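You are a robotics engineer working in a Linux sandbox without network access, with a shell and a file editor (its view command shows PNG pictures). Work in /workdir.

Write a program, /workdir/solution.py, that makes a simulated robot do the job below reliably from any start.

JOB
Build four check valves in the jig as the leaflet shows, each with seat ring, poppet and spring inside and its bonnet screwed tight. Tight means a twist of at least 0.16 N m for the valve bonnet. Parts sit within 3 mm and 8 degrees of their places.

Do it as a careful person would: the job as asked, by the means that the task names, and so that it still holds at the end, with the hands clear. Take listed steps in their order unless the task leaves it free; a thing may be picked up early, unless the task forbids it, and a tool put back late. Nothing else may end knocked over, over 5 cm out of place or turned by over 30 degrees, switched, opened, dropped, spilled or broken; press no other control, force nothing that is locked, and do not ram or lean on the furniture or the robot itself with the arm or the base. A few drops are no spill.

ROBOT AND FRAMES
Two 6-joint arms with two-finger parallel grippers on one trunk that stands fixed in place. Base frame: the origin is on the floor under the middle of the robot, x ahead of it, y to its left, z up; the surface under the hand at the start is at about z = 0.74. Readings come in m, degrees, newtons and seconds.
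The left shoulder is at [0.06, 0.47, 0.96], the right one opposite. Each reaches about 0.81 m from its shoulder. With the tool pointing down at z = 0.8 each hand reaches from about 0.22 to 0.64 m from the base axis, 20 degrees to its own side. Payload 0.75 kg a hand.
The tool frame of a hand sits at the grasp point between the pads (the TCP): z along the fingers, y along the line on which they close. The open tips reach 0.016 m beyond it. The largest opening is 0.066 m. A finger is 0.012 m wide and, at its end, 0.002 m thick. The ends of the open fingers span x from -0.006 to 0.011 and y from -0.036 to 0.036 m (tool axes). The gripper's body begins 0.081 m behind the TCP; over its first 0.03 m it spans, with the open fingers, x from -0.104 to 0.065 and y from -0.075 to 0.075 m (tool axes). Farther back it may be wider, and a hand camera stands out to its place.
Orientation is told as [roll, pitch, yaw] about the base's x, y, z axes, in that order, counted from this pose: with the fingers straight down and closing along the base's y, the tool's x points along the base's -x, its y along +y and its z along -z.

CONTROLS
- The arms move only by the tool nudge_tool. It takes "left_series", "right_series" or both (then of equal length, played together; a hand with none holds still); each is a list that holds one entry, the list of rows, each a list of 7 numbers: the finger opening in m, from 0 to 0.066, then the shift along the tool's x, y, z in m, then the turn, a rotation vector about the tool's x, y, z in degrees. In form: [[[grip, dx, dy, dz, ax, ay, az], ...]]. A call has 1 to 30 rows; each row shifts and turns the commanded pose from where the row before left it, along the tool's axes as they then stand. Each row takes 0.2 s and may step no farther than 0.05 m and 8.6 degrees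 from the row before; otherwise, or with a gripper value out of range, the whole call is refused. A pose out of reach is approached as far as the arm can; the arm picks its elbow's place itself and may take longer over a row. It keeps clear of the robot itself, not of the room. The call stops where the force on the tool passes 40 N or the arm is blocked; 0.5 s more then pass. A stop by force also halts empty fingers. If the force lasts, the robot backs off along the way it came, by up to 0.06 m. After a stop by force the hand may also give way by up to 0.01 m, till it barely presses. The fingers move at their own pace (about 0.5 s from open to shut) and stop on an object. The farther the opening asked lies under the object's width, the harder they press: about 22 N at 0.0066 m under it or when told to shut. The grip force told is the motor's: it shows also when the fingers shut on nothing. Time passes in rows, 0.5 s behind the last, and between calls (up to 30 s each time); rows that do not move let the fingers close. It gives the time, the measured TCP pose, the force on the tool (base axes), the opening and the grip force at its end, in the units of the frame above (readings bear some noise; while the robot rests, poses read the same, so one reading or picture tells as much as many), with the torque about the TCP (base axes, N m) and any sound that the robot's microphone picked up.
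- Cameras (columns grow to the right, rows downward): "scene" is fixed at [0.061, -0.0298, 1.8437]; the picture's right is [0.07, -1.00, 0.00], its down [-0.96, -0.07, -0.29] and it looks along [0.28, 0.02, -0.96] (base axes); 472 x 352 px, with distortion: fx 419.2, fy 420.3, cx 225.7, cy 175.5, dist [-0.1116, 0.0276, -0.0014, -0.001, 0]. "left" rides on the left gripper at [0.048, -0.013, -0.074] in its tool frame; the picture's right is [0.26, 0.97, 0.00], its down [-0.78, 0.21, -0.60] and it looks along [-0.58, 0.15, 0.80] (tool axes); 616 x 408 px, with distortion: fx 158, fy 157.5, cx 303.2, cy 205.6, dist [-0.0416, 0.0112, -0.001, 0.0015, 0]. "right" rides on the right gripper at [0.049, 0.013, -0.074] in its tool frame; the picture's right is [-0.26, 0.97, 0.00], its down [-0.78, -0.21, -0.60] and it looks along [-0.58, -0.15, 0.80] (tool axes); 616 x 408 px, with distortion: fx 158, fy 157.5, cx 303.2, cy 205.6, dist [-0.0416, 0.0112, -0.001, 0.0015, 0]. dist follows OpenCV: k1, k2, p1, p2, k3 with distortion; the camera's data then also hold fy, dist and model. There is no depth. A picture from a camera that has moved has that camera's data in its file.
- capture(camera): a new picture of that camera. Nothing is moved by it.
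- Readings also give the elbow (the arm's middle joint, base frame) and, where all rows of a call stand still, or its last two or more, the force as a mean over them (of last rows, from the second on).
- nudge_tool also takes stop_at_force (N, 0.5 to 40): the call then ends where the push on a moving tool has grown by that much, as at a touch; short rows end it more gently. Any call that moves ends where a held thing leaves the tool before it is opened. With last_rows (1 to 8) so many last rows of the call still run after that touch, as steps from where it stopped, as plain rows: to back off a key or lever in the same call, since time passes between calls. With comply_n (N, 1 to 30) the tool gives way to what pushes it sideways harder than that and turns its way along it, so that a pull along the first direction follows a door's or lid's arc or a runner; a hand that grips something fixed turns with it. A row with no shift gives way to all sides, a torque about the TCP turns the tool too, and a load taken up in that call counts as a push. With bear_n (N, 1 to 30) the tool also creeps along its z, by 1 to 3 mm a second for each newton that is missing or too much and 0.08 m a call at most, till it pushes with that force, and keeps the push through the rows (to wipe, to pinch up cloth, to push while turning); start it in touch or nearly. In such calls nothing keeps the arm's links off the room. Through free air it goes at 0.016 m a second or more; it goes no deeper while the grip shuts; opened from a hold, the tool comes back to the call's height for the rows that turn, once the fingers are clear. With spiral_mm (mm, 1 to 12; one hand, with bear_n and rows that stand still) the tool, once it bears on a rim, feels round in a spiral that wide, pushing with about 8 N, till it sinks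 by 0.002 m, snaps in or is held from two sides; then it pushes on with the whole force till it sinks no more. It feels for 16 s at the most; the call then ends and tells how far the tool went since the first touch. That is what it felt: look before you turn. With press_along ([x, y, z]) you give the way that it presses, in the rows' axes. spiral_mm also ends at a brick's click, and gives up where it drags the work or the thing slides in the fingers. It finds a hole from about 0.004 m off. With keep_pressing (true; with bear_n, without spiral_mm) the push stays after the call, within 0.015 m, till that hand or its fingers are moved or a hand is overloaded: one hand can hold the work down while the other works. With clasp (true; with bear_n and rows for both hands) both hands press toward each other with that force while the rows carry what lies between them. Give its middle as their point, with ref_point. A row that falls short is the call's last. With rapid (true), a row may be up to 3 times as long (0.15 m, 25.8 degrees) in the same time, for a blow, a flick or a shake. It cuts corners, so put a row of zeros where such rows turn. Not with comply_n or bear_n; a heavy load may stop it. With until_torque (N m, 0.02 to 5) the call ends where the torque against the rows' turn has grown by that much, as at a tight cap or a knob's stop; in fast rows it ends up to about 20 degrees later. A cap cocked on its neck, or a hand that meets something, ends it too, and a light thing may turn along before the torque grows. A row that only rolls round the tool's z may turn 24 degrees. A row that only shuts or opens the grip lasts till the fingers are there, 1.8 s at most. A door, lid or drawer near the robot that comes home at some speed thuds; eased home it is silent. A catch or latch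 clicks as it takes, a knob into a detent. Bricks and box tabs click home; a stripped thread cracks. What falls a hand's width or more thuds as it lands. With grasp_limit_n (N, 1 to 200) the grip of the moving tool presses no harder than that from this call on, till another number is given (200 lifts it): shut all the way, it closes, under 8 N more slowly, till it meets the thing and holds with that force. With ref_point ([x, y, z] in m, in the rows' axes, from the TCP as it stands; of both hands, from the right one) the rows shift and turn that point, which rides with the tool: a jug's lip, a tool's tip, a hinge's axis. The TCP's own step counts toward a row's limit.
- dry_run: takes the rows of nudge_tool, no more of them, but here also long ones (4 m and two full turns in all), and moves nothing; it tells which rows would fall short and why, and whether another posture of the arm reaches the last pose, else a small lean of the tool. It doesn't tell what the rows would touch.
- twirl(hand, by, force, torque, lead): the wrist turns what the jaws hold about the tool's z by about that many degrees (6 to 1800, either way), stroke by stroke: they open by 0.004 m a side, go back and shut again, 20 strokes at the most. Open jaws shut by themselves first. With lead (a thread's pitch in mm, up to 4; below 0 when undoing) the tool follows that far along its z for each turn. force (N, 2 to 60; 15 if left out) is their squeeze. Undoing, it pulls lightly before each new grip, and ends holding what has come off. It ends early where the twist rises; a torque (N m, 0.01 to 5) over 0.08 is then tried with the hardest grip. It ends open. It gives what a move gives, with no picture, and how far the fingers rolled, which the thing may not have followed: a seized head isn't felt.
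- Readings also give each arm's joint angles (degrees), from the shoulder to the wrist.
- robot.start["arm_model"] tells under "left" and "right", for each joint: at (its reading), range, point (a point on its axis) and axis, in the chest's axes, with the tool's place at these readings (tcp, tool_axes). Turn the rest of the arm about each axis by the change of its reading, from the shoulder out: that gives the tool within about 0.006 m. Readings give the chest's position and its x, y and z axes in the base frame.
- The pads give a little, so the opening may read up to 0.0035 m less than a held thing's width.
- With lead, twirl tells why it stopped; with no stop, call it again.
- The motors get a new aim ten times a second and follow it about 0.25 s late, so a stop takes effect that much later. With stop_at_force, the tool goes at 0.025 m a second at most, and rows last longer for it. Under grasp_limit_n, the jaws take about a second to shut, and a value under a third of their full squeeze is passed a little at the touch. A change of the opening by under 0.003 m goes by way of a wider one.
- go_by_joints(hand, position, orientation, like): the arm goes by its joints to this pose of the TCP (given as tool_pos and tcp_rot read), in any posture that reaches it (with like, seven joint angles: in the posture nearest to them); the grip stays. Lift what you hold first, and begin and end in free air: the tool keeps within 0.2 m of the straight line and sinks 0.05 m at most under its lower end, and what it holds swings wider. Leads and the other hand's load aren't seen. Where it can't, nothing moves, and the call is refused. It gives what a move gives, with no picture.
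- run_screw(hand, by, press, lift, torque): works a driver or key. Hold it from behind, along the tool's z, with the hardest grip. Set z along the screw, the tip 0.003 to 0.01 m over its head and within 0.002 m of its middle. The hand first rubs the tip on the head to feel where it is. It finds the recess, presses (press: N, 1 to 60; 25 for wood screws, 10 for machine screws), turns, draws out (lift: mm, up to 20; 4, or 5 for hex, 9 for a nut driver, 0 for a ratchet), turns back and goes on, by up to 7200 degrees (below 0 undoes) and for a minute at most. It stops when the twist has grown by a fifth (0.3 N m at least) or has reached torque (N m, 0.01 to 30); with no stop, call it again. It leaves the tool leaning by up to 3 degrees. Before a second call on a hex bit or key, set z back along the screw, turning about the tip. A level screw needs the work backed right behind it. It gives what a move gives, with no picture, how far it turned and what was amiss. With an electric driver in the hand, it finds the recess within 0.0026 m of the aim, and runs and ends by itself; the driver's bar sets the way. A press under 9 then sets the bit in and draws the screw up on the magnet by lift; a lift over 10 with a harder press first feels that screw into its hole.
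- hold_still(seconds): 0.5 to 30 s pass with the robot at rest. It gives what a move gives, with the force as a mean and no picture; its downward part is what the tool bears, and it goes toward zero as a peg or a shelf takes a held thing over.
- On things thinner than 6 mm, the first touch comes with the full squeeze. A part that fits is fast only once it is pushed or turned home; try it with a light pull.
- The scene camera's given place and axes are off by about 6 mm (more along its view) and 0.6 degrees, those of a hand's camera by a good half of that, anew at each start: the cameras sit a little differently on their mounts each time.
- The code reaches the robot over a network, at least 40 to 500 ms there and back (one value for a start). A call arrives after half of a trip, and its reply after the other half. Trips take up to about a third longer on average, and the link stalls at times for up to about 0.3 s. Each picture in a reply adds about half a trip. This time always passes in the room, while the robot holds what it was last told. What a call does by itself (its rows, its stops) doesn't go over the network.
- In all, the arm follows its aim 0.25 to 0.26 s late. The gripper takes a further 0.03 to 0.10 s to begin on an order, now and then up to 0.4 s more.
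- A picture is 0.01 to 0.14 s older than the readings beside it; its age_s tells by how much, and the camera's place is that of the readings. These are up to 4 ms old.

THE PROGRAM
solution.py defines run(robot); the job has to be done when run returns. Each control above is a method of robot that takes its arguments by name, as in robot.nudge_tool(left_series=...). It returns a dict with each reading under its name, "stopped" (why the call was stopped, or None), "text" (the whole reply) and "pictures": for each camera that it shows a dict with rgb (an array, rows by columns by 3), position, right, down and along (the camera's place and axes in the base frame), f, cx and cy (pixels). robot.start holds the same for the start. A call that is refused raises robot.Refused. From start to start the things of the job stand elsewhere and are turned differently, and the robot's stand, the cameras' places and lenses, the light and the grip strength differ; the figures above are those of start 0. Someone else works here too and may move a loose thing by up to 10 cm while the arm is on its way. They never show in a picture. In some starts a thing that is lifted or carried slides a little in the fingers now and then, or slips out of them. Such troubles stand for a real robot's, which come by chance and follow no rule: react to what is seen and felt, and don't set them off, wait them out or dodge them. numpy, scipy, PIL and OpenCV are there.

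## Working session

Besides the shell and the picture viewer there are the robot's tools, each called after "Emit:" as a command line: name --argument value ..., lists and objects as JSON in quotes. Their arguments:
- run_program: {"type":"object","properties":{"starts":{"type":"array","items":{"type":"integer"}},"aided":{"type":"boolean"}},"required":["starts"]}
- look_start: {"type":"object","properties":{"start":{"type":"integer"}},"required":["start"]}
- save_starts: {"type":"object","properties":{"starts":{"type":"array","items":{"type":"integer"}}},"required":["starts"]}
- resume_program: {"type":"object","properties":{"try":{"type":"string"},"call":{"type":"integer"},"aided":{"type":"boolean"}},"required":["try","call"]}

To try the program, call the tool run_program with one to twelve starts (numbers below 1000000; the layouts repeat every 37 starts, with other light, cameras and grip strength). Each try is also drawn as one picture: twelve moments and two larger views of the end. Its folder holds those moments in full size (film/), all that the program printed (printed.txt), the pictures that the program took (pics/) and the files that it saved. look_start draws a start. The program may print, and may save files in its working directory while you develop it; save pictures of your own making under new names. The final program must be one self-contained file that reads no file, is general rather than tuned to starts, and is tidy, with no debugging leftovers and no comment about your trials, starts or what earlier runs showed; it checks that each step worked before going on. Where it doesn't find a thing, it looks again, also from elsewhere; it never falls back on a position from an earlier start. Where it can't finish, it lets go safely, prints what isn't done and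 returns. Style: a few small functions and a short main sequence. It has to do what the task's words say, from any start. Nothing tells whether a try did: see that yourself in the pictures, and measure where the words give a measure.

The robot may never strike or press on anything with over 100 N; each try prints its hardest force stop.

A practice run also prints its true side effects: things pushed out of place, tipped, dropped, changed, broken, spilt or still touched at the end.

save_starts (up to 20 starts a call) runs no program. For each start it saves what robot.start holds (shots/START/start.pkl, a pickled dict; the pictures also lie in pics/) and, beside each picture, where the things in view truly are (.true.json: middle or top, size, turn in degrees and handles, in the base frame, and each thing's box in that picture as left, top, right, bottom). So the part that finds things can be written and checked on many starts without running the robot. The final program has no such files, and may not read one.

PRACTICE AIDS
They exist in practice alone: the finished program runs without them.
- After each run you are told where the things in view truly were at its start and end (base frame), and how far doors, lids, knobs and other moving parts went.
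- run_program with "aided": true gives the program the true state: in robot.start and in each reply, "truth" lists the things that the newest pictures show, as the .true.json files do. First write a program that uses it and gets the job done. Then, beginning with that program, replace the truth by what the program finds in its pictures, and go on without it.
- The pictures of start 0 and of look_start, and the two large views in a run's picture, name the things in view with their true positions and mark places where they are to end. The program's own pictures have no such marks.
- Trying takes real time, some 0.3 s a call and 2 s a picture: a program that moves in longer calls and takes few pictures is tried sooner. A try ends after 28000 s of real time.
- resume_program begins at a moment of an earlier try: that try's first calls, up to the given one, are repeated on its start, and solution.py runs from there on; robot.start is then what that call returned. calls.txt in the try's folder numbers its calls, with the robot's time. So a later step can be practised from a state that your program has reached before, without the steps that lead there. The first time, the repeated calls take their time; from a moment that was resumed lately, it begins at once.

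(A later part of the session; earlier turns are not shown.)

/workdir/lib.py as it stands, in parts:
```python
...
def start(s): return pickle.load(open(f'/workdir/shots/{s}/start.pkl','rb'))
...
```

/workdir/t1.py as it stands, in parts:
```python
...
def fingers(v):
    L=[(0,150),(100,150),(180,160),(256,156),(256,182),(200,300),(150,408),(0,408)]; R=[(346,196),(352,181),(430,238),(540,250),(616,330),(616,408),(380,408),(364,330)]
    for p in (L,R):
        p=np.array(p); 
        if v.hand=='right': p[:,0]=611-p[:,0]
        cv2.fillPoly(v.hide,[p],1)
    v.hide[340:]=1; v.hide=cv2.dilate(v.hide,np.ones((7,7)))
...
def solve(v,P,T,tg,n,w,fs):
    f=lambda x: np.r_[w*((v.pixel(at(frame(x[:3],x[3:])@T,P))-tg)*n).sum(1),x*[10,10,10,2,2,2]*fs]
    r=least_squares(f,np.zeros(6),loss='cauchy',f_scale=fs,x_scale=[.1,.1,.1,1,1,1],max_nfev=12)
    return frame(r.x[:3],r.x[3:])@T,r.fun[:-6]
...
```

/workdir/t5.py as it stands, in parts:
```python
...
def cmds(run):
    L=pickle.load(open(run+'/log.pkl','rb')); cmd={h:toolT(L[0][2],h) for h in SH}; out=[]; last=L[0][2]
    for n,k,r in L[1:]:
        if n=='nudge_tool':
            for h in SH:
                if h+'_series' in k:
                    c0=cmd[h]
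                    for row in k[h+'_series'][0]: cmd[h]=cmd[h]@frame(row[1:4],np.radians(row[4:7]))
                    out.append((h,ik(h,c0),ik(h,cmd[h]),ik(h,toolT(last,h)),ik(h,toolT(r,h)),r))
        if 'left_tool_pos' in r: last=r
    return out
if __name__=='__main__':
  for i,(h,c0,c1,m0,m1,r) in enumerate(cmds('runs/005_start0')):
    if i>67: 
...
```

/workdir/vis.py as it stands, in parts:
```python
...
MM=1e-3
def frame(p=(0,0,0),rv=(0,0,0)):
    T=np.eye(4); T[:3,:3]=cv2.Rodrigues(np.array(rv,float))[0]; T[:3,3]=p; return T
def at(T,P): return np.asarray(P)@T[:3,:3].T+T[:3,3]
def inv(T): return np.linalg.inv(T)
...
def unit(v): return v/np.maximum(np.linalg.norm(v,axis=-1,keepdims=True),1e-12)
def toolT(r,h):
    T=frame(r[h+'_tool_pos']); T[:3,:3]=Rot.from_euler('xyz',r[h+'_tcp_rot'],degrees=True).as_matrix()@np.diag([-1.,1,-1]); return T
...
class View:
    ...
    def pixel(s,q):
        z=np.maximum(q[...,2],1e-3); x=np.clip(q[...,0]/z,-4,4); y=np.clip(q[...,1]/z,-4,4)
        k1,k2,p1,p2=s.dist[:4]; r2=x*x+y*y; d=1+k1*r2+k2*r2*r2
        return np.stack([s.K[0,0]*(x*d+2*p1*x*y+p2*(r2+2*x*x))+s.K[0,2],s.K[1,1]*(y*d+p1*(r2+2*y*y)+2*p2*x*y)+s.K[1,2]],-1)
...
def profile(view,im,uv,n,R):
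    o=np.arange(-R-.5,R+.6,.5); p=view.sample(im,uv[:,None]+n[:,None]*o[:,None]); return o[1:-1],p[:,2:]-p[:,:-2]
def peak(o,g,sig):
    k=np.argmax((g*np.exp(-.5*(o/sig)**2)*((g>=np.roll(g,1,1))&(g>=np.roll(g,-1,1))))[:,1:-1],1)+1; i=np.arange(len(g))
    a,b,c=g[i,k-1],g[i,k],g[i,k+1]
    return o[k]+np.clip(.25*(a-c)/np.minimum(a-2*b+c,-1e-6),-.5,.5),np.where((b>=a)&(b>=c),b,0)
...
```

View /workdir/v/a.png

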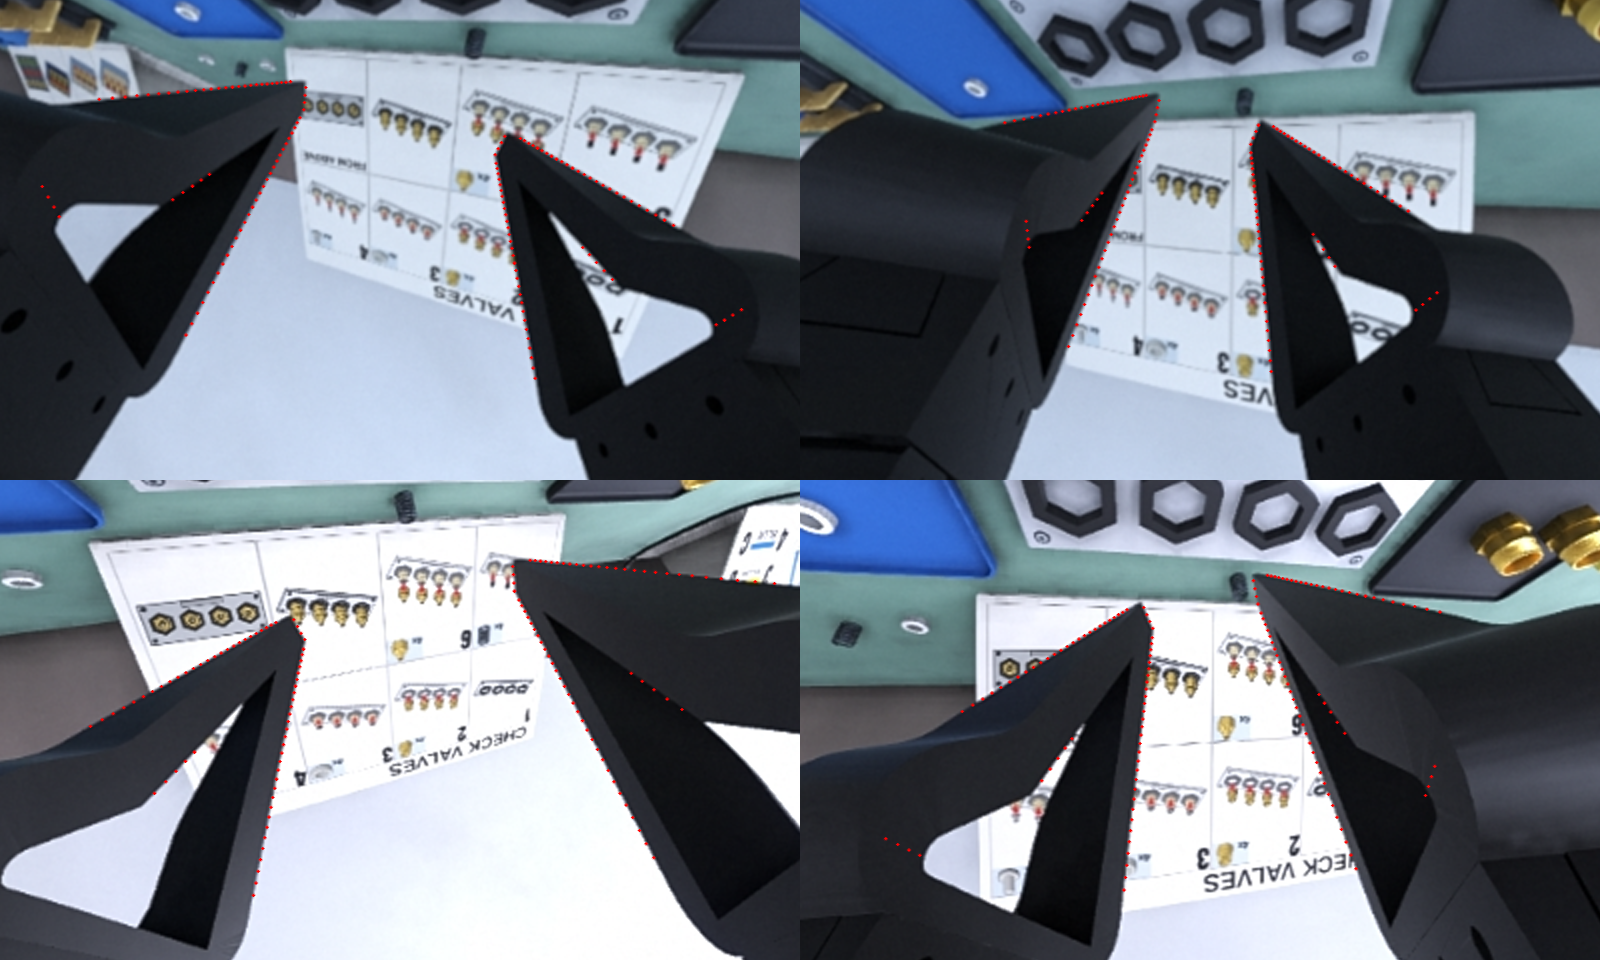

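```bash
cd /workdir && cat > t9.py <<'E'
from vis import *
from scipy.optimize import least_squares
def mount(h):
    s=1 if h=='left' else -1
    T=frame([.049,-.013*s,-.074]); al=unit(np.array([-.577,.153*s,.802])); ri=unit(np.array([.256*s,.967,0])); ri=unit(ri-al*(al@ri)); T[:3,:3]=np.c_[ri,np.cross(al,ri),al]; return T
SEG=[((-4.15,.37,13),(-25.6,6.3,-46),(-1,0,0),30),((-2.6,.07,16),(5,.07,16),(0,0,1),6),((7,3.9,13),(15.85,22.2,-30),(1,1,0),26),((6.44,4.9,-32),(8.14,5.8,-41),(-1,0,0),5),((9,7.2,-54.8),(15,7.2,-54.8),(0,0,1),6)]
def pts(w):
    P=[];D=[];O=[]
    for s in (-1,1):
        for a,b,o,n in SEG:
            a,b,o=[np.array(x,float)*[1,s,1] for x in (a,b,o)]; P.append(np.linspace(a,b,n)*MM+[0,s*w/2,0]); D.append(np.tile(unit(b-a),(n,1))); O.append(np.tile(o,(n,1)))
    return np.vstack(P),np.vstack(D),np.vstack(O)
def cal(v,h,w):
    P,D,O=pts(w); x=np.zeros(6); cam=lambda m:inv(frame(m[:3]*MM)@mount(h)@frame([0,0,0],np.radians(m[3:])))
    im=np.log(v.rgb.max(2)+20)
    for R in (14,10,6,4,2,2):
        T=cam(x); uv=v.pixel(at(T,P)); t=unit(v.pixel(at(T,P+1e-4*D))-uv); n=np.c_[t[:,1],-t[:,0]]; n*=np.sign(((v.pixel(at(T,P+1e-4*O))-uv)*n).sum(1))[:,None]
        o,g=profile(v,im if R>2 else v.rgb.max(2)/100,uv,n,R); d,b=peak(o,g,R*.7); tg=uv+n*d[:,None]; ww=np.clip((b-.1)/.2,0,1)
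        r=least_squares(lambda x:np.r_[ww*((v.pixel(at(cam(x),P))-tg)*n).sum(1),x/[4,4,4,.4,.4,.4]*R/6],x,loss='cauchy',f_scale=R/5,max_nfev=15); x=r.x
    return x,((np.abs(r.fun[:-6])<.4)&(ww>.5)).mean()
X=[]
for s in range(37):
    d=pickle.load(open(f'shots/{s}/start.pkl','rb')); row=[]
    for h in('left','right'):
        v=View(d['pictures'][h]); x,q=cal(v,h,d[h+'_gripper_width']); row+=[*x,q,*((inv(toolT(d,h))@v.T)[:3,3]-mount(h)[:3,3])*1e3]
    X.append(row); print(s,np.array(row).round(1))
X=np.array(X); print(np.median(X,0).round(2),X.mean(0).round(2),X.std(0).round(2),sep='\n')
E
python3 t9.py
```

```text
0 [-1.1  0.8 -1.3 -0.1 -0.1 -0.3  0.6  0.9  0.6 -0.7 -4.7  0.3  6.9 -0.3  0.1  0.1  0.8 -0.3 -0.4  0.6]
1 [ 1.7  3.  -1.2  0.   0.3  0.2  0.6  0.2 -0.8 -0.6  0.  -1.2  3.6 -0.6 -0.6 -0.   0.7 -0.7 -0.7  0.3]
2 [-4.6 -3.7  0.1 -0.2  0.6 -0.1  0.5 -2.   1.4 -0.9 -4.9 -3.   0.2 -0.2  0.4  0.1  0.6 -0.2  0.3  0.8]
3 [-6.9  1.7  1.9 -0.2 -0.2 -0.1  0.8 -1.5 -0.7 -0.3  1.8 -0.2 -6.3 -0.1  0.1  0.   0.7 -1.4 -0.1  2. ]
4 [-3.5  3.5  0.2 -0.3 -0.4 -0.1  0.5 -0.7 -1.3 -0.7 -4.2  0.3  0.3 -0.8 -0.7 -0.3  0.6 -0.6 -0.2  0.5]
5 [-1.4 -0.9 -0.5 -0.6  0.3  0.2  0.5  1.1  0.6 -0.7 -2.9  1.7 -5.6 -0.  -0.5  0.2  0.8  0.2 -0.4  1.1]
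6 [-3.2 -3.3 -2.4 -0.6  1.2 -0.1  0.6 -0.  -1.3 -0.5 -3.3  1.3 -3.7 -0.6  0.1 -0.   0.7 -1.  -0.1  0.5]
7 [-3.6 -0.4 -3.8 -0.4  0.6 -0.   0.6  0.5 -1.3 -0.6 -4.   1.7  0.9 -1.1 -0.7 -0.1  0.6 -0.7 -0.5  0.6]
8 [-1.3  1.9  3.2 -0.3  0.1 -0.1  0.8  0.6  0.6 -0.5 -3.8  1.5  0.9 -0.8 -0.7 -0.4  0.5  0.1 -0.5  0.5]
9 [-3.2  2.2  7.5 -0.3  0.3  0.1  0.8 -0.1  2.1 -0.9 -0.3 -1.8  3.8 -0.3 -0.3 -0.2  0.7 -0.   0.2  0.5]
10 [ 2.7 -0.4 -1.8 -0.2  0.3 -0.3  0.7 -1.8 -1.3 -0.8 -2.5  1.5 -1.7 -0.2 -0.3 -0.   0.7 -1.   0.   0.5]
11 [-2.1  2.2  2.5 -0.4  0.2  0.   0.6 -2.1  0.5 -1.  -3.  -0.3 -0.7 -0.2 -0.4  0.3  0.6 -0.4  0.2  0.6]
12 [-2.6 -1.3  2.4 -0.3  0.7  0.   0.5  0.5  0.9 -0.5 -0.5 -1.   3.2  0.1 -0.5 -0.3  0.7  0.1 -0.1  0.5]
13 [ 0.7 -1.1  1.9 -0.5  1.  -0.2  0.5 -1.1  1.6 -0.7 -2.2 -1.2  1.1 -0.3 -0.6  0.1  0.5 -0.1  0.4  0.6]
14 [-4.1 -0.8  2.9 -0.6  0.4 -0.4  0.5  1.3  1.  -0.8 -1.5  0.9  1.  -0.7 -0.2  0.4  0.5 -0.2 -0.5  0.4]
15 [-2.7 -0.1  1.2 -0.1  0.3 -0.2  0.6 -0.6 -1.3 -0.8 -5.4  0.1  0.9 -0.7 -0.3  0.2  0.6 -0.9 -0.3  0.3]
16 [-5.6  2.2  5.6 -0.1  0.  -0.6  0.6 -1.9 -1.1 -1.2 -4.  -2.2  3.4 -0.4 -0.3 -0.   0.5 -0.8  0.1  0.6]
17 [-2.2 -0.5 -1.3 -0.4  0.3 -0.1  0.6  1.  -1.  -1.1 -1.5 -1.2  4.  -1.  -0.6 -0.   0.6 -0.6 -0.6  0.6]
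18 [-2.6 -3.5  3.5 -0.2  0.3 -0.   0.6 -0.7  1.7 -0.5 -7.6  1.4  1.2 -0.4 -0.3  0.2  0.6  0.6  0.   0.8]
19 [-0.1 -2.3 -6.3 -0.5  0.4 -0.1  0.7 -2.   0.1 -0.6 -1.   0.  -3.7 -0.5 -0.1  0.   0.7 -0.6  0.6  0.6]
20 [-3.8  0.4  2.7 -0.4  0.2  0.1  0.5  0.6  0.4 -0.5 -0.7 -2.6 -0.1 -0.3 -0.4 -0.6  0.7 -0.2 -0.5  0.2]
21 [ 1.1  4.   1.8 -0.2  0.6 -0.3  0.6  0.5  1.5 -0.8 -3.3  2.8 -4.  -0.5 -0.6  0.1  0.5  0.1 -0.3  0.7]
22 [-3.  -0.7  4.1 -0.3  0.3 -0.4  0.6  1.6  0.3 -1.1 -2.2 -0.7  0.5 -1.  -0.5 -0.2  0.6 -0.2 -0.7  0.6]
23 [-2.1 -1.7 -1.4  0.1  0.4  0.   0.8 -2.1  0.4 -0.7 -0.   0.4  4.6 -0.5 -0.6 -0.   0.7 -0.3  0.6  0.6]
24 [-0.6 -0.1  3.1 -0.5  0.4 -0.3  0.6  0.7  1.3 -1.   0.7  3.2 -0.3 -0.2 -0.1 -0.1  0.7 -0.2 -0.3  0.7]
25 [ 3.3  3.5 -5.9 -0.4  0.1  0.3  0.5 -1.8 -0.7 -0.6 -6.3 -3.1  1.  -0.1 -0.3  0.3  0.7 -0.8 -0.1  0.4]
26 [-3.3  0.8  2.1 -0.5  0.1  0.   0.5 -0.1  1.3 -0.3 -1.6  1.7 -2.3 -0.3 -0.3 -0.1  0.6 -0.2 -0.2  0.5]
27 [ 0.7  0.5 -2.3  0.2  0.4  0.1  0.7  0.5  1.1 -0.5 -0.   2.5 -4.  -0.5 -0.5 -0.2  0.6  0.2 -0.3  0.7]
28 [-7.2  0.7  1.4 -0.4  0.6 -0.3  0.7 -0.3 -1.8 -0.9 -5.8 -1.5  5.6 -0.3 -0.3 -0.1  0.5 -1.2 -0.3  0.6]
29 [-3.4 -0.8  2.1 -0.5  0.1 -0.1  0.7 -2.1 -0.3 -1.1 -0.4  0.4  1.3 -0.7 -0.  -0.3  0.6 -0.8  0.5  0.8]
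30 [ 1.1 -2.1 -2.6 -0.6  0.2  0.5  0.4 -1.5  1.1 -0.6  2.5 -2.7  0.8 -0.6 -0.3  0.   0.6 -0.3  0.1  0.1]
31 [-1.8  0.1  2.2 -0.9  0.4 -0.1  0.6 -1.8  1.7 -1.   1.5  0.1 -2.4 -0.2 -0.4 -0.3  0.7 -0.1  0.2  0.7]
32 [-0.6  0.5 -0.5 -0.6  0.3 -0.3  0.6 -0.3 -1.  -0.6 -2.7  0.4  3.  -0.5  0.1 -0.   0.7 -0.8 -0.2  0.4]
33 [-4.2 -0.6 -1.6 -0.7  0.7 -0.1  0.7  0.6 -0.1 -0.6 -4.  -4.8  3.3 -0.4  0.1 -0.3  0.8 -0.5 -0.6  0.4]
34 [-1.8  1.   6.  -0.   0.5 -0.2  0.7  0.1 -1.5 -1.2 -0.9  2.1 -1.  -0.1 -0.3 -0.1  0.7 -0.8 -0.2  0.5]
35 [ 4.  -1.5 -4.4 -0.7  0.2  0.   0.6 -0.9 -2.  -0.8 -4.1  1.4  1.5 -0.6  0.  -0.1  0.7 -0.8 -0.3  0.7]
36 [-4.2  0.6  3.6 -0.5  0.4 -0.1  0.7 -1.1  1.2 -0.5 -4.   3.1  5.6 -0.2 -0.6 -0.   0.6  0.  -0.2  0.4]
[-2.15 -0.1   1.44 -0.36  0.32 -0.11  0.6  -0.27  0.35 -0.69 -2.51  0.3   0.92 -0.37 -0.33 -0.03  0.63 -0.34 -0.23  0.59]
[-1.94  0.11  0.67 -0.35  0.34 -0.09  0.62 -0.43  0.09 -0.74 -2.35  0.04  0.61 -0.43 -0.31 -0.05  0.63 -0.41 -0.14  0.6 ]
[2.56 1.89 3.14 0.23 0.3  0.21 0.09 1.12 1.16 0.23 2.33 1.89 3.13 0.27 0.28 0.2  0.08 0.44 0.34 0.29]
```

```bash
mkdir -p /workdir/src && cd /workdir && cat > src/a_geometry.py <<'E'
import cv2
import numpy as np
from scipy.spatial.transform import Rotation

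MM = 1e-3
UP = np.array([0.0, 0.0, 1.0])
TABLE = 0.74
SHOULDER = {"left": np.array([0.06, 0.47, 0.96]), "right": np.array([0.06, -0.47, 0.96])}
UPPER_ARM, ELBOW_BEND, FOREARM, WRIST = np.hypot(0.06, 0.3), np.arctan2(0.06, 0.3), 0.3, 0.1994
FINGERS_DOWN = np.diag([-1.0, 1.0, -1.0])


# ---------------------------------------------------------------- geometry

def frame(position=(0, 0, 0), turn=(0, 0, 0)):
    """A 4 x 4 pose from a position and a rotation vector."""
    pose = np.eye(4)
    pose[:3, :3], pose[:3, 3] = cv2.Rodrigues(np.array(turn, float))[0], position
    return pose


def vector(pose):
    return np.r_[pose[:3, 3], Rotation.from_matrix(pose[:3, :3]).as_rotvec()]


def at(pose, points):
    return np.asarray(points) @ pose[:3, :3].T + pose[:3, 3]


inv = np.linalg.inv
norm = np.linalg.norm


def unit(v):
    return v / np.maximum(norm(v, axis=-1, keepdims=True), 1e-12)


def between(a, b, metres, degrees):
    """Poses from a (left out) to b in even steps no longer than given."""
    d = vector(inv(a) @ b)
    n = int(max(1, np.ceil(norm(d[:3]) / metres), np.ceil(np.degrees(norm(d[3:])) / degrees)))
    return [a @ frame(d[:3] * k / n, d[3:] * k / n) for k in range(1, n + 1)]


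def leaning(position, lean, heading):
    """A tool pose with level closing line whose fingers lean out towards heading (degrees)."""
    pose = frame(position)
    pose[:3, :3] = Rotation.from_euler("yz", [-lean, heading], degrees=True).as_matrix() @ FINGERS_DOWN
    return pose


def forward(side, joints):
    pose = frame(SHOULDER[side])
    for angle, axis, link in zip(joints, (2, 1, 1, 2, 1, 2), ([0, 0, 0], [0, 0, 0], [0.06, 0, 0.3],
                                                              [0, 0, FOREARM], [0, 0, 0], [0, 0, 0])):
        pose = pose @ frame(link, np.eye(3)[axis] * angle)
    return pose @ frame([0, 0, WRIST])


def inverse(side, pose):
    """The six joint angles, elbow up, that bring the tool to a pose."""
    wrist = pose[:3, 3] - WRIST * pose[:3, 2] - SHOULDER[side]
    out, span, waist = np.hypot(*wrist[:2]), norm(wrist), np.arctan2(wrist[1], wrist[0])
    upper = np.arctan2(out, wrist[2]) - np.arccos(
        np.clip((UPPER_ARM ** 2 + span ** 2 - FOREARM ** 2) / (2 * UPPER_ARM * span), -1, 1))
    fore = np.arctan2(out - UPPER_ARM * np.sin(upper), wrist[2] - UPPER_ARM * np.cos(upper))
    rest = Rotation.from_euler("ZY", [waist, fore]).inv() * Rotation.from_matrix(pose[:3, :3])
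    return np.r_[waist, upper - ELBOW_BEND, fore - upper + ELBOW_BEND, rest.as_euler("ZYZ")]


def least_squares(errors, x, spread, prior=0, scale=None, rounds=3):
    """Gauss-Newton with a normal prior; errors beyond scale count less. Gives x and its information."""
    for _ in range(rounds):
        e = errors(x)
        slope = np.array([(errors(x + d) - e) / 1e-6 for d in np.eye(len(x)) * 1e-6])
        weighted = slope if scale is None else slope / (1 + (e / scale) ** 2)
        information = weighted @ slope.T + np.diag(np.power(spread, -2.0))
        x = x - np.linalg.solve(information, weighted @ e + (x - prior) / np.square(spread))
    return x, information
E
cat > src/b_view.py <<'E'


# ---------------------------------------------------------------- pictures and edge models

class View:
    """A hand camera's picture, the camera's pose, and the pixels that show nothing useful."""

    def __init__(self, picture, pose):
        self.rgb, self.pose = picture["rgb"].astype(np.float32), pose
        self.focal = np.array([picture["f"], picture["fy"]])
        self.centre = np.array([picture["cx"], picture["cy"]])
        self.lens = np.array(picture["dist"], float)
        self.hidden = np.zeros(self.rgb.shape[:2], np.uint8)

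    def pixel(self, points, pose=None):
        """Where points show that are given in the world, or in a frame with this pose in the camera's."""
        p = at(inv(self.pose) if pose is None else pose, points)
        x, y = np.moveaxis(np.clip(p[..., :2] / np.maximum(p[..., 2:], MM), -3, 3), -1, 0)
        (k1, k2, p1, p2), r = self.lens[:4], x * x + y * y
        bend = 1 + k1 * r + k2 * r * r
        return self.centre + self.focal * np.stack([x * bend + 2 * p1 * x * y + p2 * (r + 2 * x * x),
                                                    y * bend + 2 * p2 * x * y + p1 * (r + 2 * y * y)], -1)

    def shows(self, pixels):
        i = np.round(pixels).astype(int)
        inside = np.clip(i, 3, np.array(self.hidden.shape[::-1]) - 4)
        return (i == inside).all(-1) & (self.hidden[inside[..., 1], inside[..., 0]] == 0)

    def hide(self, points, pose=None, margin=2):
        hull = cv2.convexHull(np.round(self.pixel(points, pose)).astype(np.int32))
        cv2.fillConvexPoly(self.hidden, hull, 1)
        cv2.polylines(self.hidden, [hull], True, 1, 2 * margin + 1)

    def normals(self, edges, pose):
        """The pixels of edge points and the outward direction across the edge at each."""
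        pixels = self.pixel(edges[:, :3], pose)
        along = unit(self.pixel(edges[:, :3] + 1e-4 * edges[:, 3:6], pose) - pixels)
        outward = self.pixel(edges[:, :3] + 1e-4 * edges[:, 6:9], pose) - pixels
        across = np.c_[along[:, 1], -along[:, 0]]
        return pixels, across * np.where((outward * across).sum(1) < 0, -1, 1)[:, None]


def sample(image, pixels):
    pixels = pixels.astype(np.float32)
    return cv2.remap(image, pixels[..., 0], pixels[..., 1], cv2.INTER_CUBIC, borderMode=cv2.BORDER_REPLICATE)


def steps_across(image, pixels, across, reach):
    """Offsets up to reach pixels along each direction, and the image's rise per pixel there."""
    offsets = np.arange(-reach - 1, reach + 1.1, 0.5)
    line = sample(image, pixels[:, None] + across[:, None] * offsets[:, None])
    return offsets[1:-1], line[:, 2:] - line[:, :-2]


def nearest_step(offsets, strength):
    """For each line the offset and strength of the strongest step, near ones preferred."""
    before, here, after = strength[:, :-2], strength[:, 1:-1], strength[:, 2:]
    peaks = here * (here >= before) * (here >= after)
    k = np.arange(len(here)), np.argmax(peaks * np.exp(-(offsets[1:-1] / offsets[-2]) ** 2), 1)
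    fine = (before[k] - after[k]) / np.minimum(before[k] - 2 * here[k] + after[k], -1e-6)
    return offsets[1:-1][k[1]] + np.clip(fine / 4, -0.25, 0.25), peaks[k]


def line(a, b, outward, count):
    """Edge points (place, direction, outward side) on a straight edge given in mm."""
    a, b = np.array(a) * MM, np.array(b) * MM
    return np.c_[np.linspace(a, b, count), np.tile(np.r_[unit(b - a), outward], (count, 1))]


class Shape:
    """A solid of round (48-sided) and six-sided pieces; each is a loop of (radius, height) in mm."""

    def __init__(self, *pieces):
        self.edges = np.vstack([self.edges_of(sides, np.array(loop) * MM) for sides, loop in pieces])
        self.points = self.edges[:, :3]
        self.sections = []
        for sides, loop in pieces:
            section = np.zeros((260, 160), np.uint8)
            cv2.fillPoly(section, [np.round(np.array(loop) * 64).astype(np.int32)], 1, shift=4)
            self.sections.append((sides, cv2.erode(section, np.ones((3, 3))) > 0))

    @staticmethod
    def edges_of(sides, loop):
        """Rows of place, direction, the two faces' normals and kind (0 smooth, 1 ridge, 2 groove)."""
        angle = np.arange(sides) * 2 * np.pi / sides
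        out, round_ = np.c_[np.cos(angle), np.sin(angle), 0 * angle], np.c_[-np.sin(angle), np.cos(angle), 0 * angle]
        half, run = np.tan(np.pi / sides), np.roll(loop, -1, 0) - loop
        faces = [dz * out - dr * UP for dr, dz in unit(run)]
        rows = []
        for j, (r, z) in enumerate(loop):
            ridge = run[j - 1, 0] * run[j, 1] > run[j - 1, 1] * run[j, 0]
            for f in (np.linspace(-0.8, 0.8, 8) if sides == 6 else [0]) if r else []:
                rows.append(np.c_[r * (out + f * half * round_) + z * UP, round_, faces[j - 1], faces[j],
                                  np.full(sides, 1 if ridge else 2)])
            count = int(run[j, 1] / (1.3 * MM))
            for f in (np.arange(count) + 0.5) / max(count, 1):
                corner, (r1, z1) = out + half * round_, loop[j] + f * run[j]
                rows.append(np.c_[r1 * corner + z1 * UP, unit(run[j, 0] * corner + run[j, 1] * UP), faces[j],
                                  np.roll(faces[j], -1, 0), np.full(sides, sides == 6)])
        return np.vstack(rows)

    def blocks(self, points, direction):
        """Which rays from these points along these directions run into the solid."""
        p = points[:, None] + unit(direction)[:, None] * (np.arange(1, 60, 1.3) * MM)[:, None]
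        x, y, row = np.abs(p[..., 0]), np.abs(p[..., 1]), np.clip(p[..., 2] * 4000 + 0.5, -1, 259).astype(int)
        hit = np.zeros(len(points), bool)
        for sides, section in self.sections:
            radius = np.maximum(x, 0.5 * x + 0.866 * y) if sides == 6 else np.hypot(x, y)
            hit |= (section[row, np.minimum(radius * 4000 + 0.5, 159).astype(int)] & (p[..., 2] > 0)).any(1)
        return hit

    def seen_from(self, eye):
        """The edges in sight (place, direction, outward side), and which of them lie on the outline."""
        e = self.edges
        first, second = (((eye - e[:, :3]) * e[:, k:k + 3]).sum(1) > 0 for k in (6, 9))
        keep = np.where(first ^ second, e[:, 12] < 2, first & (e[:, 12] > 0))
        keep[keep] = ~self.blocks(e[keep, :3], eye - e[keep, :3])
        e, rim = e[keep], (first ^ second)[keep]
        return np.c_[e[:, :6], e[:, 6:9] + e[:, 9:12]], rim & ~self.blocks(e[:, :3], e[:, :3] - eye)
E
cat > src/c_hand.py <<'E'


# ---------------------------------------------------------------- the arms

OPEN = 0.066
FINGER_EDGES = np.vstack([line((-2, 0.4, 13), (-23.4, 6.3, -46), (-1, 0, 0), 30),
                          line((0, 0.1, 16), (7, 0.1, 16), (0, 0, 1), 6),
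                          line((9.2, 3.9, 13), (18, 22.2, -30), (1, 1, 0), 26),
                          line((8.6, 4.9, -32), (10.3, 5.8, -41), (-1, 0, 0), 5),
                          line((11, 7.2, -54.8), (17, 7.2, -54.8), (0, 0, 1), 6)])
FINGER_BLOCKS = np.array([[(-1, 0, 16), (8.5, 0, 16), (-1, 2.6, 16), (8.6, 2.6, 16),
                           (-25, 6.5, -50), (-25, 30, -50), (20, 6, -42), (20.5, 27.5, -42)],
                          [(20, 6, -41), (20, 31, -41), (28, 7, -48), (28, 34, -48),
                           (-26, 7, -53), (-20, 8, -80), (30, 7, -75), (30, 45, -75)]]) * MM
TIP = np.array([3.7, 0, 16]) * MM


def both_fingers(points, opening):
    """Rows that start with a point on one finger, for both fingers at this opening."""
    moved = points + np.eye(points.shape[-1])[1] * opening / 2
    return np.concatenate([moved, moved * np.resize([1, -1, 1], points.shape[-1])])


class Hand:
    """One arm. Its poses are true ones: the readings corrected by what its camera has seen."""

    def __init__(self, robot, side):
        self.robot, self.side, self.sign = robot, side, 1 if side == "left" else -1
        self.reading, self.grip = robot.start, OPEN
        self.aim = self.read_pose()
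        self.told_mount = inv(self.aim) @ self.camera_pose(robot.start["pictures"][side])
        self.mount = frame([0.049, -0.013 * self.sign, -0.074])
        self.mount[:3, :3] = self.told_mount[:3, :3]
        self.bend, self.fix = np.zeros(9), np.eye(4)
        self.sag = np.radians([0, -1.4, 0, 0, 0, 0])
        self.friction, self.sliding = np.radians([0.2, 1.25, 0.2, 0.2, 0.2, 0.2]), np.zeros(6)

    @staticmethod
    def camera_pose(picture):
        pose = frame(picture["position"])
        pose[:3, :3] = Rotation.from_matrix(np.c_[picture["right"], picture["down"], picture["along"]]).as_matrix()
        return pose

    def read(self, name):
        return np.array(self.reading[f"{self.side}_{name}"])

    def read_pose(self):
        pose = frame(self.read("tool_pos"))
        pose[:3, :3] = Rotation.from_euler("xyz", self.read("tcp_rot"), degrees=True).as_matrix() @ FINGERS_DOWN
        return pose

    def model(self, joints, bend):
        """The tool's pose at these joint readings, given the joints' offsets and the shoulder's."""
        return frame(bend[6:]) @ forward(self.side, joints + bend[:6])

    def joints_for(self, pose):
        return inverse(self.side, inv(self.fix @ frame(self.bend[6:])) @ pose) - self.bend[:6]

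    @property
    def joints(self):
        return inverse(self.side, self.read_pose())

    @property
    def pose(self):
        return self.fix @ self.model(self.joints, self.bend)

    def look(self):
        picture = self.robot.capture(camera=self.side)["pictures"][self.side]
        joints = inverse(self.side, self.camera_pose(picture) @ inv(self.told_mount))
        view = View(picture, self.fix @ self.model(joints, self.bend) @ self.mount)
        view.joints, view.opening = joints, float(self.read("gripper_width"))
        self.hide_fingers(view)
        return view

    def hide_fingers(self, view):
        view.hidden[:] = 0
        view.hidden[340:] = 1
        for block in both_fingers(FINGER_BLOCKS, view.opening):
            view.hide(block, inv(self.mount))

    def send(self, aims, rests=0, **options):
        """Step the commanded pose through these aims, then rest for some rows."""
        rows = []
        for aim in aims:
            for pose in between(self.aim, aim, 0.048, 8.4):
                step = vector(inv(self.aim) @ pose)
                rows.append([self.grip, *step[:3].tolist(), *np.degrees(step[3:]).tolist()])
                self.aim = pose
        rows += [[self.grip, 0, 0, 0, 0, 0, 0]] * rests
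        for first in range(0, len(rows), 30):
            self.reading = self.robot.nudge_tool(**{f"{self.side}_series": [rows[first:first + 30]]}, **options)

    def jump(self, pose):
        """Go by the joints through free air, which also tells the commanded pose exactly."""
        self.aim = forward(self.side, self.joints_for(pose) + self.sag)
        angles = Rotation.from_matrix(self.aim[:3, :3] @ FINGERS_DOWN).as_euler("xyz", degrees=True)
        self.reading = self.robot.go_by_joints(hand=self.side, position=self.aim[:3, 3].tolist(),
                                               orientation=angles.tolist())

    def move(self, *goals, learn=0.5, rests=0, pace=0.02, **options):
        """Go straight from goal to goal, each joint led by what its friction holds it back."""
        joints, last, aims = self.joints, self.pose, []
        for goal in goals:
            for last in between(last, goal, pace, 6):
                wanted = self.joints_for(last)
                change = np.degrees(wanted - joints) / [0.03, 0.1, 0.15, 0.15, 0.15, 0.15]
                joints, self.sliding = wanted, np.clip(self.sliding + change, -1, 1)
                aims.append(forward(self.side, joints + self.sag + self.sliding * self.friction))
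        self.send(aims, rests, **options)
        self.sag = self.sag + learn * np.clip(joints - self.joints, -0.03, 0.03)

    def settle(self, goal, level=0.7 * MM, height=1.5 * MM, tries=8):
        """Move until the fingertips are that near to where the goal puts them."""
        for _ in range(tries):
            self.move(goal)
            miss = at(self.pose, TIP) - at(goal, TIP)
            if norm(miss[:2]) < level and abs(miss[2]) < height:
                return True
        return False

    def set_grip(self, opening, **options):
        self.grip = float(opening)
        self.send([], 3, **options)
E
cat > src/d_calibrate.py <<'E'


# ---------------------------------------------------------------- the jig, and calibration by it

PLATE = TABLE + 9 * MM
NEST = Shape((6, [(25.1, 0), (25.1, 10.4), (16.9, 10.4), (16.9, 0)]))
NESTS = np.outer([-1.5, -0.5, 0.5, 1.5], [65 * MM, 0, 0])
PLATE_EDGES = np.vstack([line((-130, 50 * s, 0), (130, 50 * s, 0), (0, -s, 0), 45) for s in (-1, 1)]
                        + [line((135.7 * s, -46, 0), (135.7 * s, 46, 0), (-s, 0, 0), 16) for s in (-1, 1)])


def follow(view, image, edges_at, pose_of, spread, reaches, least):
    """Fit x so that edges, placed in the camera's frame by pose_of(x), lie on rises of the image.

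    Gives x, its information and the share of the edge points that found their rise."""
    x = np.zeros(len(spread))
    for reach in reaches:
        edges = edges_at(pose_of(x))
        if len(edges) < 20:
            return x, np.diag(np.power(spread, -2.0)), 0
        pixels, across = view.normals(edges, pose_of(x))
        offset, rise = nearest_step(*steps_across(image, pixels, across, reach))
        weight, found = np.clip(rise / least - 0.5, 0, 1) * 3 / reach, pixels + across * offset[:, None]

        def errors(y):
            return weight * ((view.pixel(edges[:, :3], pose_of(y)) - found) * across).sum(1)
        x, information = least_squares(errors, x, spread, scale=0.6)
    return x, information, np.mean((weight > 0) & (np.abs(errors(x)) < 0.6 * weight))


def calibrate_mount(hand, views):
    """Find where the camera sits on the gripper from the outline of the open, dark fingers."""
    edges, mount = both_fingers(FINGER_EDGES, views[0].opening), hand.mount
    brightest = np.max([view.rgb.max(2) for view in views], 0)
    x, _, share = follow(views[0], np.sqrt(brightest), lambda pose: edges,
                         lambda x: inv(frame(x[:3]) @ mount @ frame(turn=x[3:])),
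                         [4 * MM] * 3 + [0.006] * 3, (14, 10, 6, 4, 2, 2), 0.7)
    hand.mount = frame(x[:3]) @ mount @ frame(turn=x[3:])
    return share


def jig_edges(view, pose):
    """The edges between the dark nests, the bright plate and the table that this view shows."""
    eye, edges = inv(pose)[:3, 3], [PLATE_EDGES]
    for nest in NESTS:
        seen, outline = NEST.seen_from(eye - nest)
        edges.append(seen[outline] + np.r_[nest, np.zeros(6)])
    edges = np.vstack(edges)
    return edges[view.shows(view.pixel(edges[:, :3], pose)) & (at(pose, edges[:, :3])[:, 2] > 0.02)]


def track_jig(view, pose, reaches=(4, 2, 1.5), spread=(3 * MM, 0.01)):
    """The jig's pose in the camera's frame, refined from a guess, with information and share found."""
    x, information, share = follow(view, view.rgb[..., 0], lambda p: jig_edges(view, p),
                                   lambda x: frame(x[:3], x[3:]) @ pose, np.repeat(spread, 3), reaches, 12)
    return frame(x[:3], x[3:]) @ pose, information, share


def find_jig(view):
    """Look for four dark rings in a row; give the jig's pose in the camera's frame, or None."""
    grid = np.stack(np.meshgrid(np.arange(0.33, 0.7, 2 * MM), np.arange(-0.36, 0.32, 2 * MM), PLATE + 5 * MM), -1)[:, :, 0]
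    radius = np.hypot(*np.mgrid[-17:18, -17:18]) * 2
    likeness = cv2.matchTemplate(sample(view.rgb[..., 0], view.pixel(grid)),
                                 np.float32(np.abs(radius - 22) > 6.5), cv2.TM_CCOEFF_NORMED)
    peaks = (likeness == cv2.dilate(likeness, np.ones((15, 15)))) & (likeness > 0.3)
    rings, score, best = grid[17:-17, 17:-17][peaks], likeness[peaks], (0, None)
    for a in rings:
        for b in rings[(np.abs(rings - a - [0, 0.195, 0]) < 0.04).all(1)]:
            gaps = norm(np.linspace(a, b, 4)[:, None] - rings, axis=2)
            if gaps.min(1).max() < 7 * MM:
                best = max(best, (score[gaps.argmin(1)].sum(), rings[gaps.argmin(1)]), key=lambda c: c[0])
    if best[1] is None:
        return None
    guess = inv(view.pose) @ frame(np.r_[best[1].mean(0)[:2], PLATE], [0, 0, np.pi / 2])
    x, _ = least_squares(lambda x: (view.pixel(NESTS + 5 * MM * UP, frame(x[:3], x[3:]) @ guess)
                                    - view.pixel(best[1])).ravel(), np.zeros(6), [0.02] * 3 + [0.07] * 3)
    pose, _, share = track_jig(view, frame(x[:3], x[3:]) @ guess, (8, 8, 5, 3, 2, 1.5), (0.02, 0.1))
    return pose if share > 0.6 else None
E
cat > devlib.py <<'E'
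import glob,pickle,json,sys
for _f in sorted(glob.glob('/workdir/src/[a-y]_*.py')): exec(compile(open(_f).read(),_f,'exec'))
np.set_printoptions(precision=4,suppress=True,linewidth=200)
def save(n,im): cv2.imwrite(n,np.clip(im[...,::-1] if im.ndim==3 else im,0,255).astype(np.uint8))
def draw(view,items,sc=3,crop=None,gamma=1,r=4):
    rgb=view.rgb if crop is None else cv2.getRectSubPix(view.rgb,(crop[2],crop[3]),(crop[0]+(crop[2]-1)/2,crop[1]+(crop[3]-1)/2))
    o=np.array([0,0] if crop is None else crop[:2])
    im=np.clip(cv2.resize(255*(rgb/255)**gamma,None,fx=sc,fy=sc,interpolation=cv2.INTER_CUBIC),0,255).astype(np.uint8)
    for uv,col in items:
        for p in np.reshape(uv,(-1,2)):
            if np.abs(p).max()<2000: cv2.circle(im,tuple(np.round(((p-o+.5)*sc-.5)*4).astype(int).tolist()),r,col,-1,cv2.LINE_AA,2)
    return im
def tile(ims,n):
    h=max(i.shape[0] for i in ims); w=max(i.shape[1] for i in ims)
    ims=[np.pad(i,((0,h-i.shape[0]),(0,w-i.shape[1]),(0,0))) for i in ims]; ims+=[ims[0]*0]*(-len(ims)%n)
    return np.vstack([np.hstack(ims[i:i+n]) for i in range(0,len(ims),n)])
def label(im,t):
    im=np.ascontiguousarray(im); cv2.putText(im,t,(3,13),0,.45,(0,0,0),3); cv2.putText(im,t,(3,13),0,.45,(255,255,0),1); return im
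class Fake:
    def __init__(s,start): s.start=start; s.next=None
    def capture(s,camera): return s.next
def replay(run):
    L=pickle.load(open(run+'/log.pkl','rb')); rb=Fake(L[0][2]); H={h:Hand(rb,h) for h in SHOULDER}
    for n,k,r in L[1:]:
        if n=='capture':
            rb.next=r; h=H[k['camera']]; v=h.look(); v.hand=h; v.truth=r.get('truth'); yield v
        elif 'left_tool_pos' in r:
            for h in H.values(): h.reading=r
E
cat > t10.py <<'E'
from devlib import *
import time
V=list(replay('runs/005_start0')); ims=[]
for h in ('left','right'):
    vs=[v for v in V if v.hand.side==h]; H=vs[0].hand; m0=H.mount; print(calibrate_mount(H,vs[:5]),vector(H.mount@inv(m0)),(H.mount-m0)[:3,3])
    for k,v in enumerate(vs):
        v.pose=H.model(v.joints,H.bend)@H.mount; H.hide_fingers(v); t=time.time(); P=find_jig(v)
        print(h,k,None if P is None else (vector(v.pose@P).round(3),track_jig(v,P)[2]),round(time.time()-t,2))
        if k in (2,8): 
            v.rgb[v.hidden>0,2]+=60; ims.append(draw(v,[(v.pixel(jig_edges(v,P)[:,:3],P),(255,0,0))] if P is not None else [],1.3))
save('v/a.png',tile(ims,2))
E
python3 t10.py
```

```text
0.9178082191780822 [ 0.001   0.0008 -0.0012  0.0004  0.0019 -0.005 ] [ 0.0008  0.0006 -0.0013]
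left 0 (array([ 0.529,  0.011,  0.735,  0.065, -0.041,  1.609]), np.float64(0.9018036072144289)) 0.11
left 1 (array([ 0.525,  0.013,  0.74 ,  0.076, -0.038,  1.621]), np.float64(0.9819168173598554)) 0.09
left 2 (array([ 0.528,  0.006,  0.739,  0.082, -0.03 ,  1.618]), np.float64(0.9469214437367304)) 0.07
left 3 None 0.01
left 4 (array([ 0.527, -0.001,  0.741,  0.081, -0.018,  1.615]), np.float64(0.9057471264367816)) 0.09
left 5 (array([ 0.53 ,  0.001,  0.742,  0.07 , -0.025,  1.625]), np.float64(0.9063670411985019)) 0.07
left 6 (array([ 0.524, -0.002,  0.741,  0.085, -0.01 ,  1.603]), np.float64(0.894484412470024)) 0.09
left 7 (array([ 0.526, -0.002,  0.74 ,  0.081, -0.005,  1.607]), np.float64(0.8513853904282116)) 0.08
left 8 None 0.01
left 9 None 0.01
left 10 None 0.01
left 11 None 0.01
left 12 (array([ 0.53 ,  0.01 ,  0.74 ,  0.073, -0.048,  1.614]), np.float64(0.8876404494382022)) 0.08
left 13 None 0.01
left 14 None 0.01
left 15 (array([ 0.53 ,  0.013,  0.738,  0.08 , -0.043,  1.612]), np.float64(0.91)) 0.08
left 16 (array([ 0.528,  0.005,  0.735,  0.074, -0.026,  1.605]), np.float64(0.7908045977011494)) 0.08
left 17 (array([ 0.529,  0.01 ,  0.74 ,  0.075, -0.048,  1.614]), np.float64(0.8863109048723898)) 0.06
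left 18 None 0.01
left 19 (array([ 0.532,  0.007,  0.735,  0.065, -0.041,  1.599]), np.float64(0.8366336633663366)) 0.06
left 20 None 0.01
left 21 None 0.01
left 22 None 0.01
left 23 (array([ 0.529, -0.002,  0.73 ,  0.079, -0.005,  1.616]), np.float64(0.9115913555992141)) 0.06
left 24 None 0.01
0.8835616438356164 [-0.0029  0.0004  0.0071  0.0002 -0.0019  0.0001] [-0.0028  0.0004  0.0072]
right 0 (array([ 0.519, -0.009,  0.747,  0.024,  0.017,  1.591]), np.float64(0.9914163090128756)) 0.09
right 1 (array([ 0.522, -0.011,  0.747,  0.015,  0.017,  1.594]), np.float64(0.967391304347826)) 0.09
right 2 None 0.01
right 3 None 0.01
right 4 (array([ 0.523, -0.012,  0.75 ,  0.015,  0.018,  1.591]), np.float64(0.8878048780487805)) 0.08
right 5 (array([ 0.522, -0.013,  0.749,  0.017,  0.02 ,  1.588]), np.float64(0.9182509505703422)) 0.09
right 6 (array([ 0.523, -0.012,  0.75 ,  0.015,  0.011,  1.592]), np.float64(0.8615384615384616)) 0.08
right 7 (array([ 0.524, -0.013,  0.75 ,  0.009,  0.018,  1.584]), np.float64(0.8617886178861789)) 0.08
right 8 None 0.01
right 9 None 0.01
right 10 None 0.01
right 11 None 0.01
right 12 (array([ 0.523, -0.01 ,  0.748,  0.019,  0.016,  1.586]), np.float64(0.8784403669724771)) 0.08
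right 13 None 0.01
right 14 (array([ 0.523, -0.009,  0.748,  0.02 ,  0.015,  1.589]), np.float64(0.8643617021276596)) 0.08
right 15 (array([ 0.523, -0.009,  0.748,  0.022,  0.011,  1.587]), np.float64(0.8983050847457628)) 0.08
right 16 (array([ 0.525, -0.011,  0.748,  0.006,  0.015,  1.58 ]), np.float64(0.815242494226328)) 0.08
right 17 (array([ 0.523, -0.009,  0.748,  0.02 ,  0.016,  1.588]), np.float64(0.8983833718244804)) 0.09
right 18 (array([ 0.525, -0.009,  0.747,  0.017,  0.016,  1.589]), np.float64(0.8716417910447761)) 0.08
right 19 (array([ 0.523, -0.009,  0.748,  0.021,  0.014,  1.583]), np.float64(0.8349056603773585)) 0.08
right 20 None 0.01
right 21 None 0.01
right 22 None 0.01
right 23 (array([ 0.514, -0.004,  0.753,  0.029, -0.   ,  1.592]), np.float64(0.8911290322580645)) 0.09
right 24 None 0.01
```

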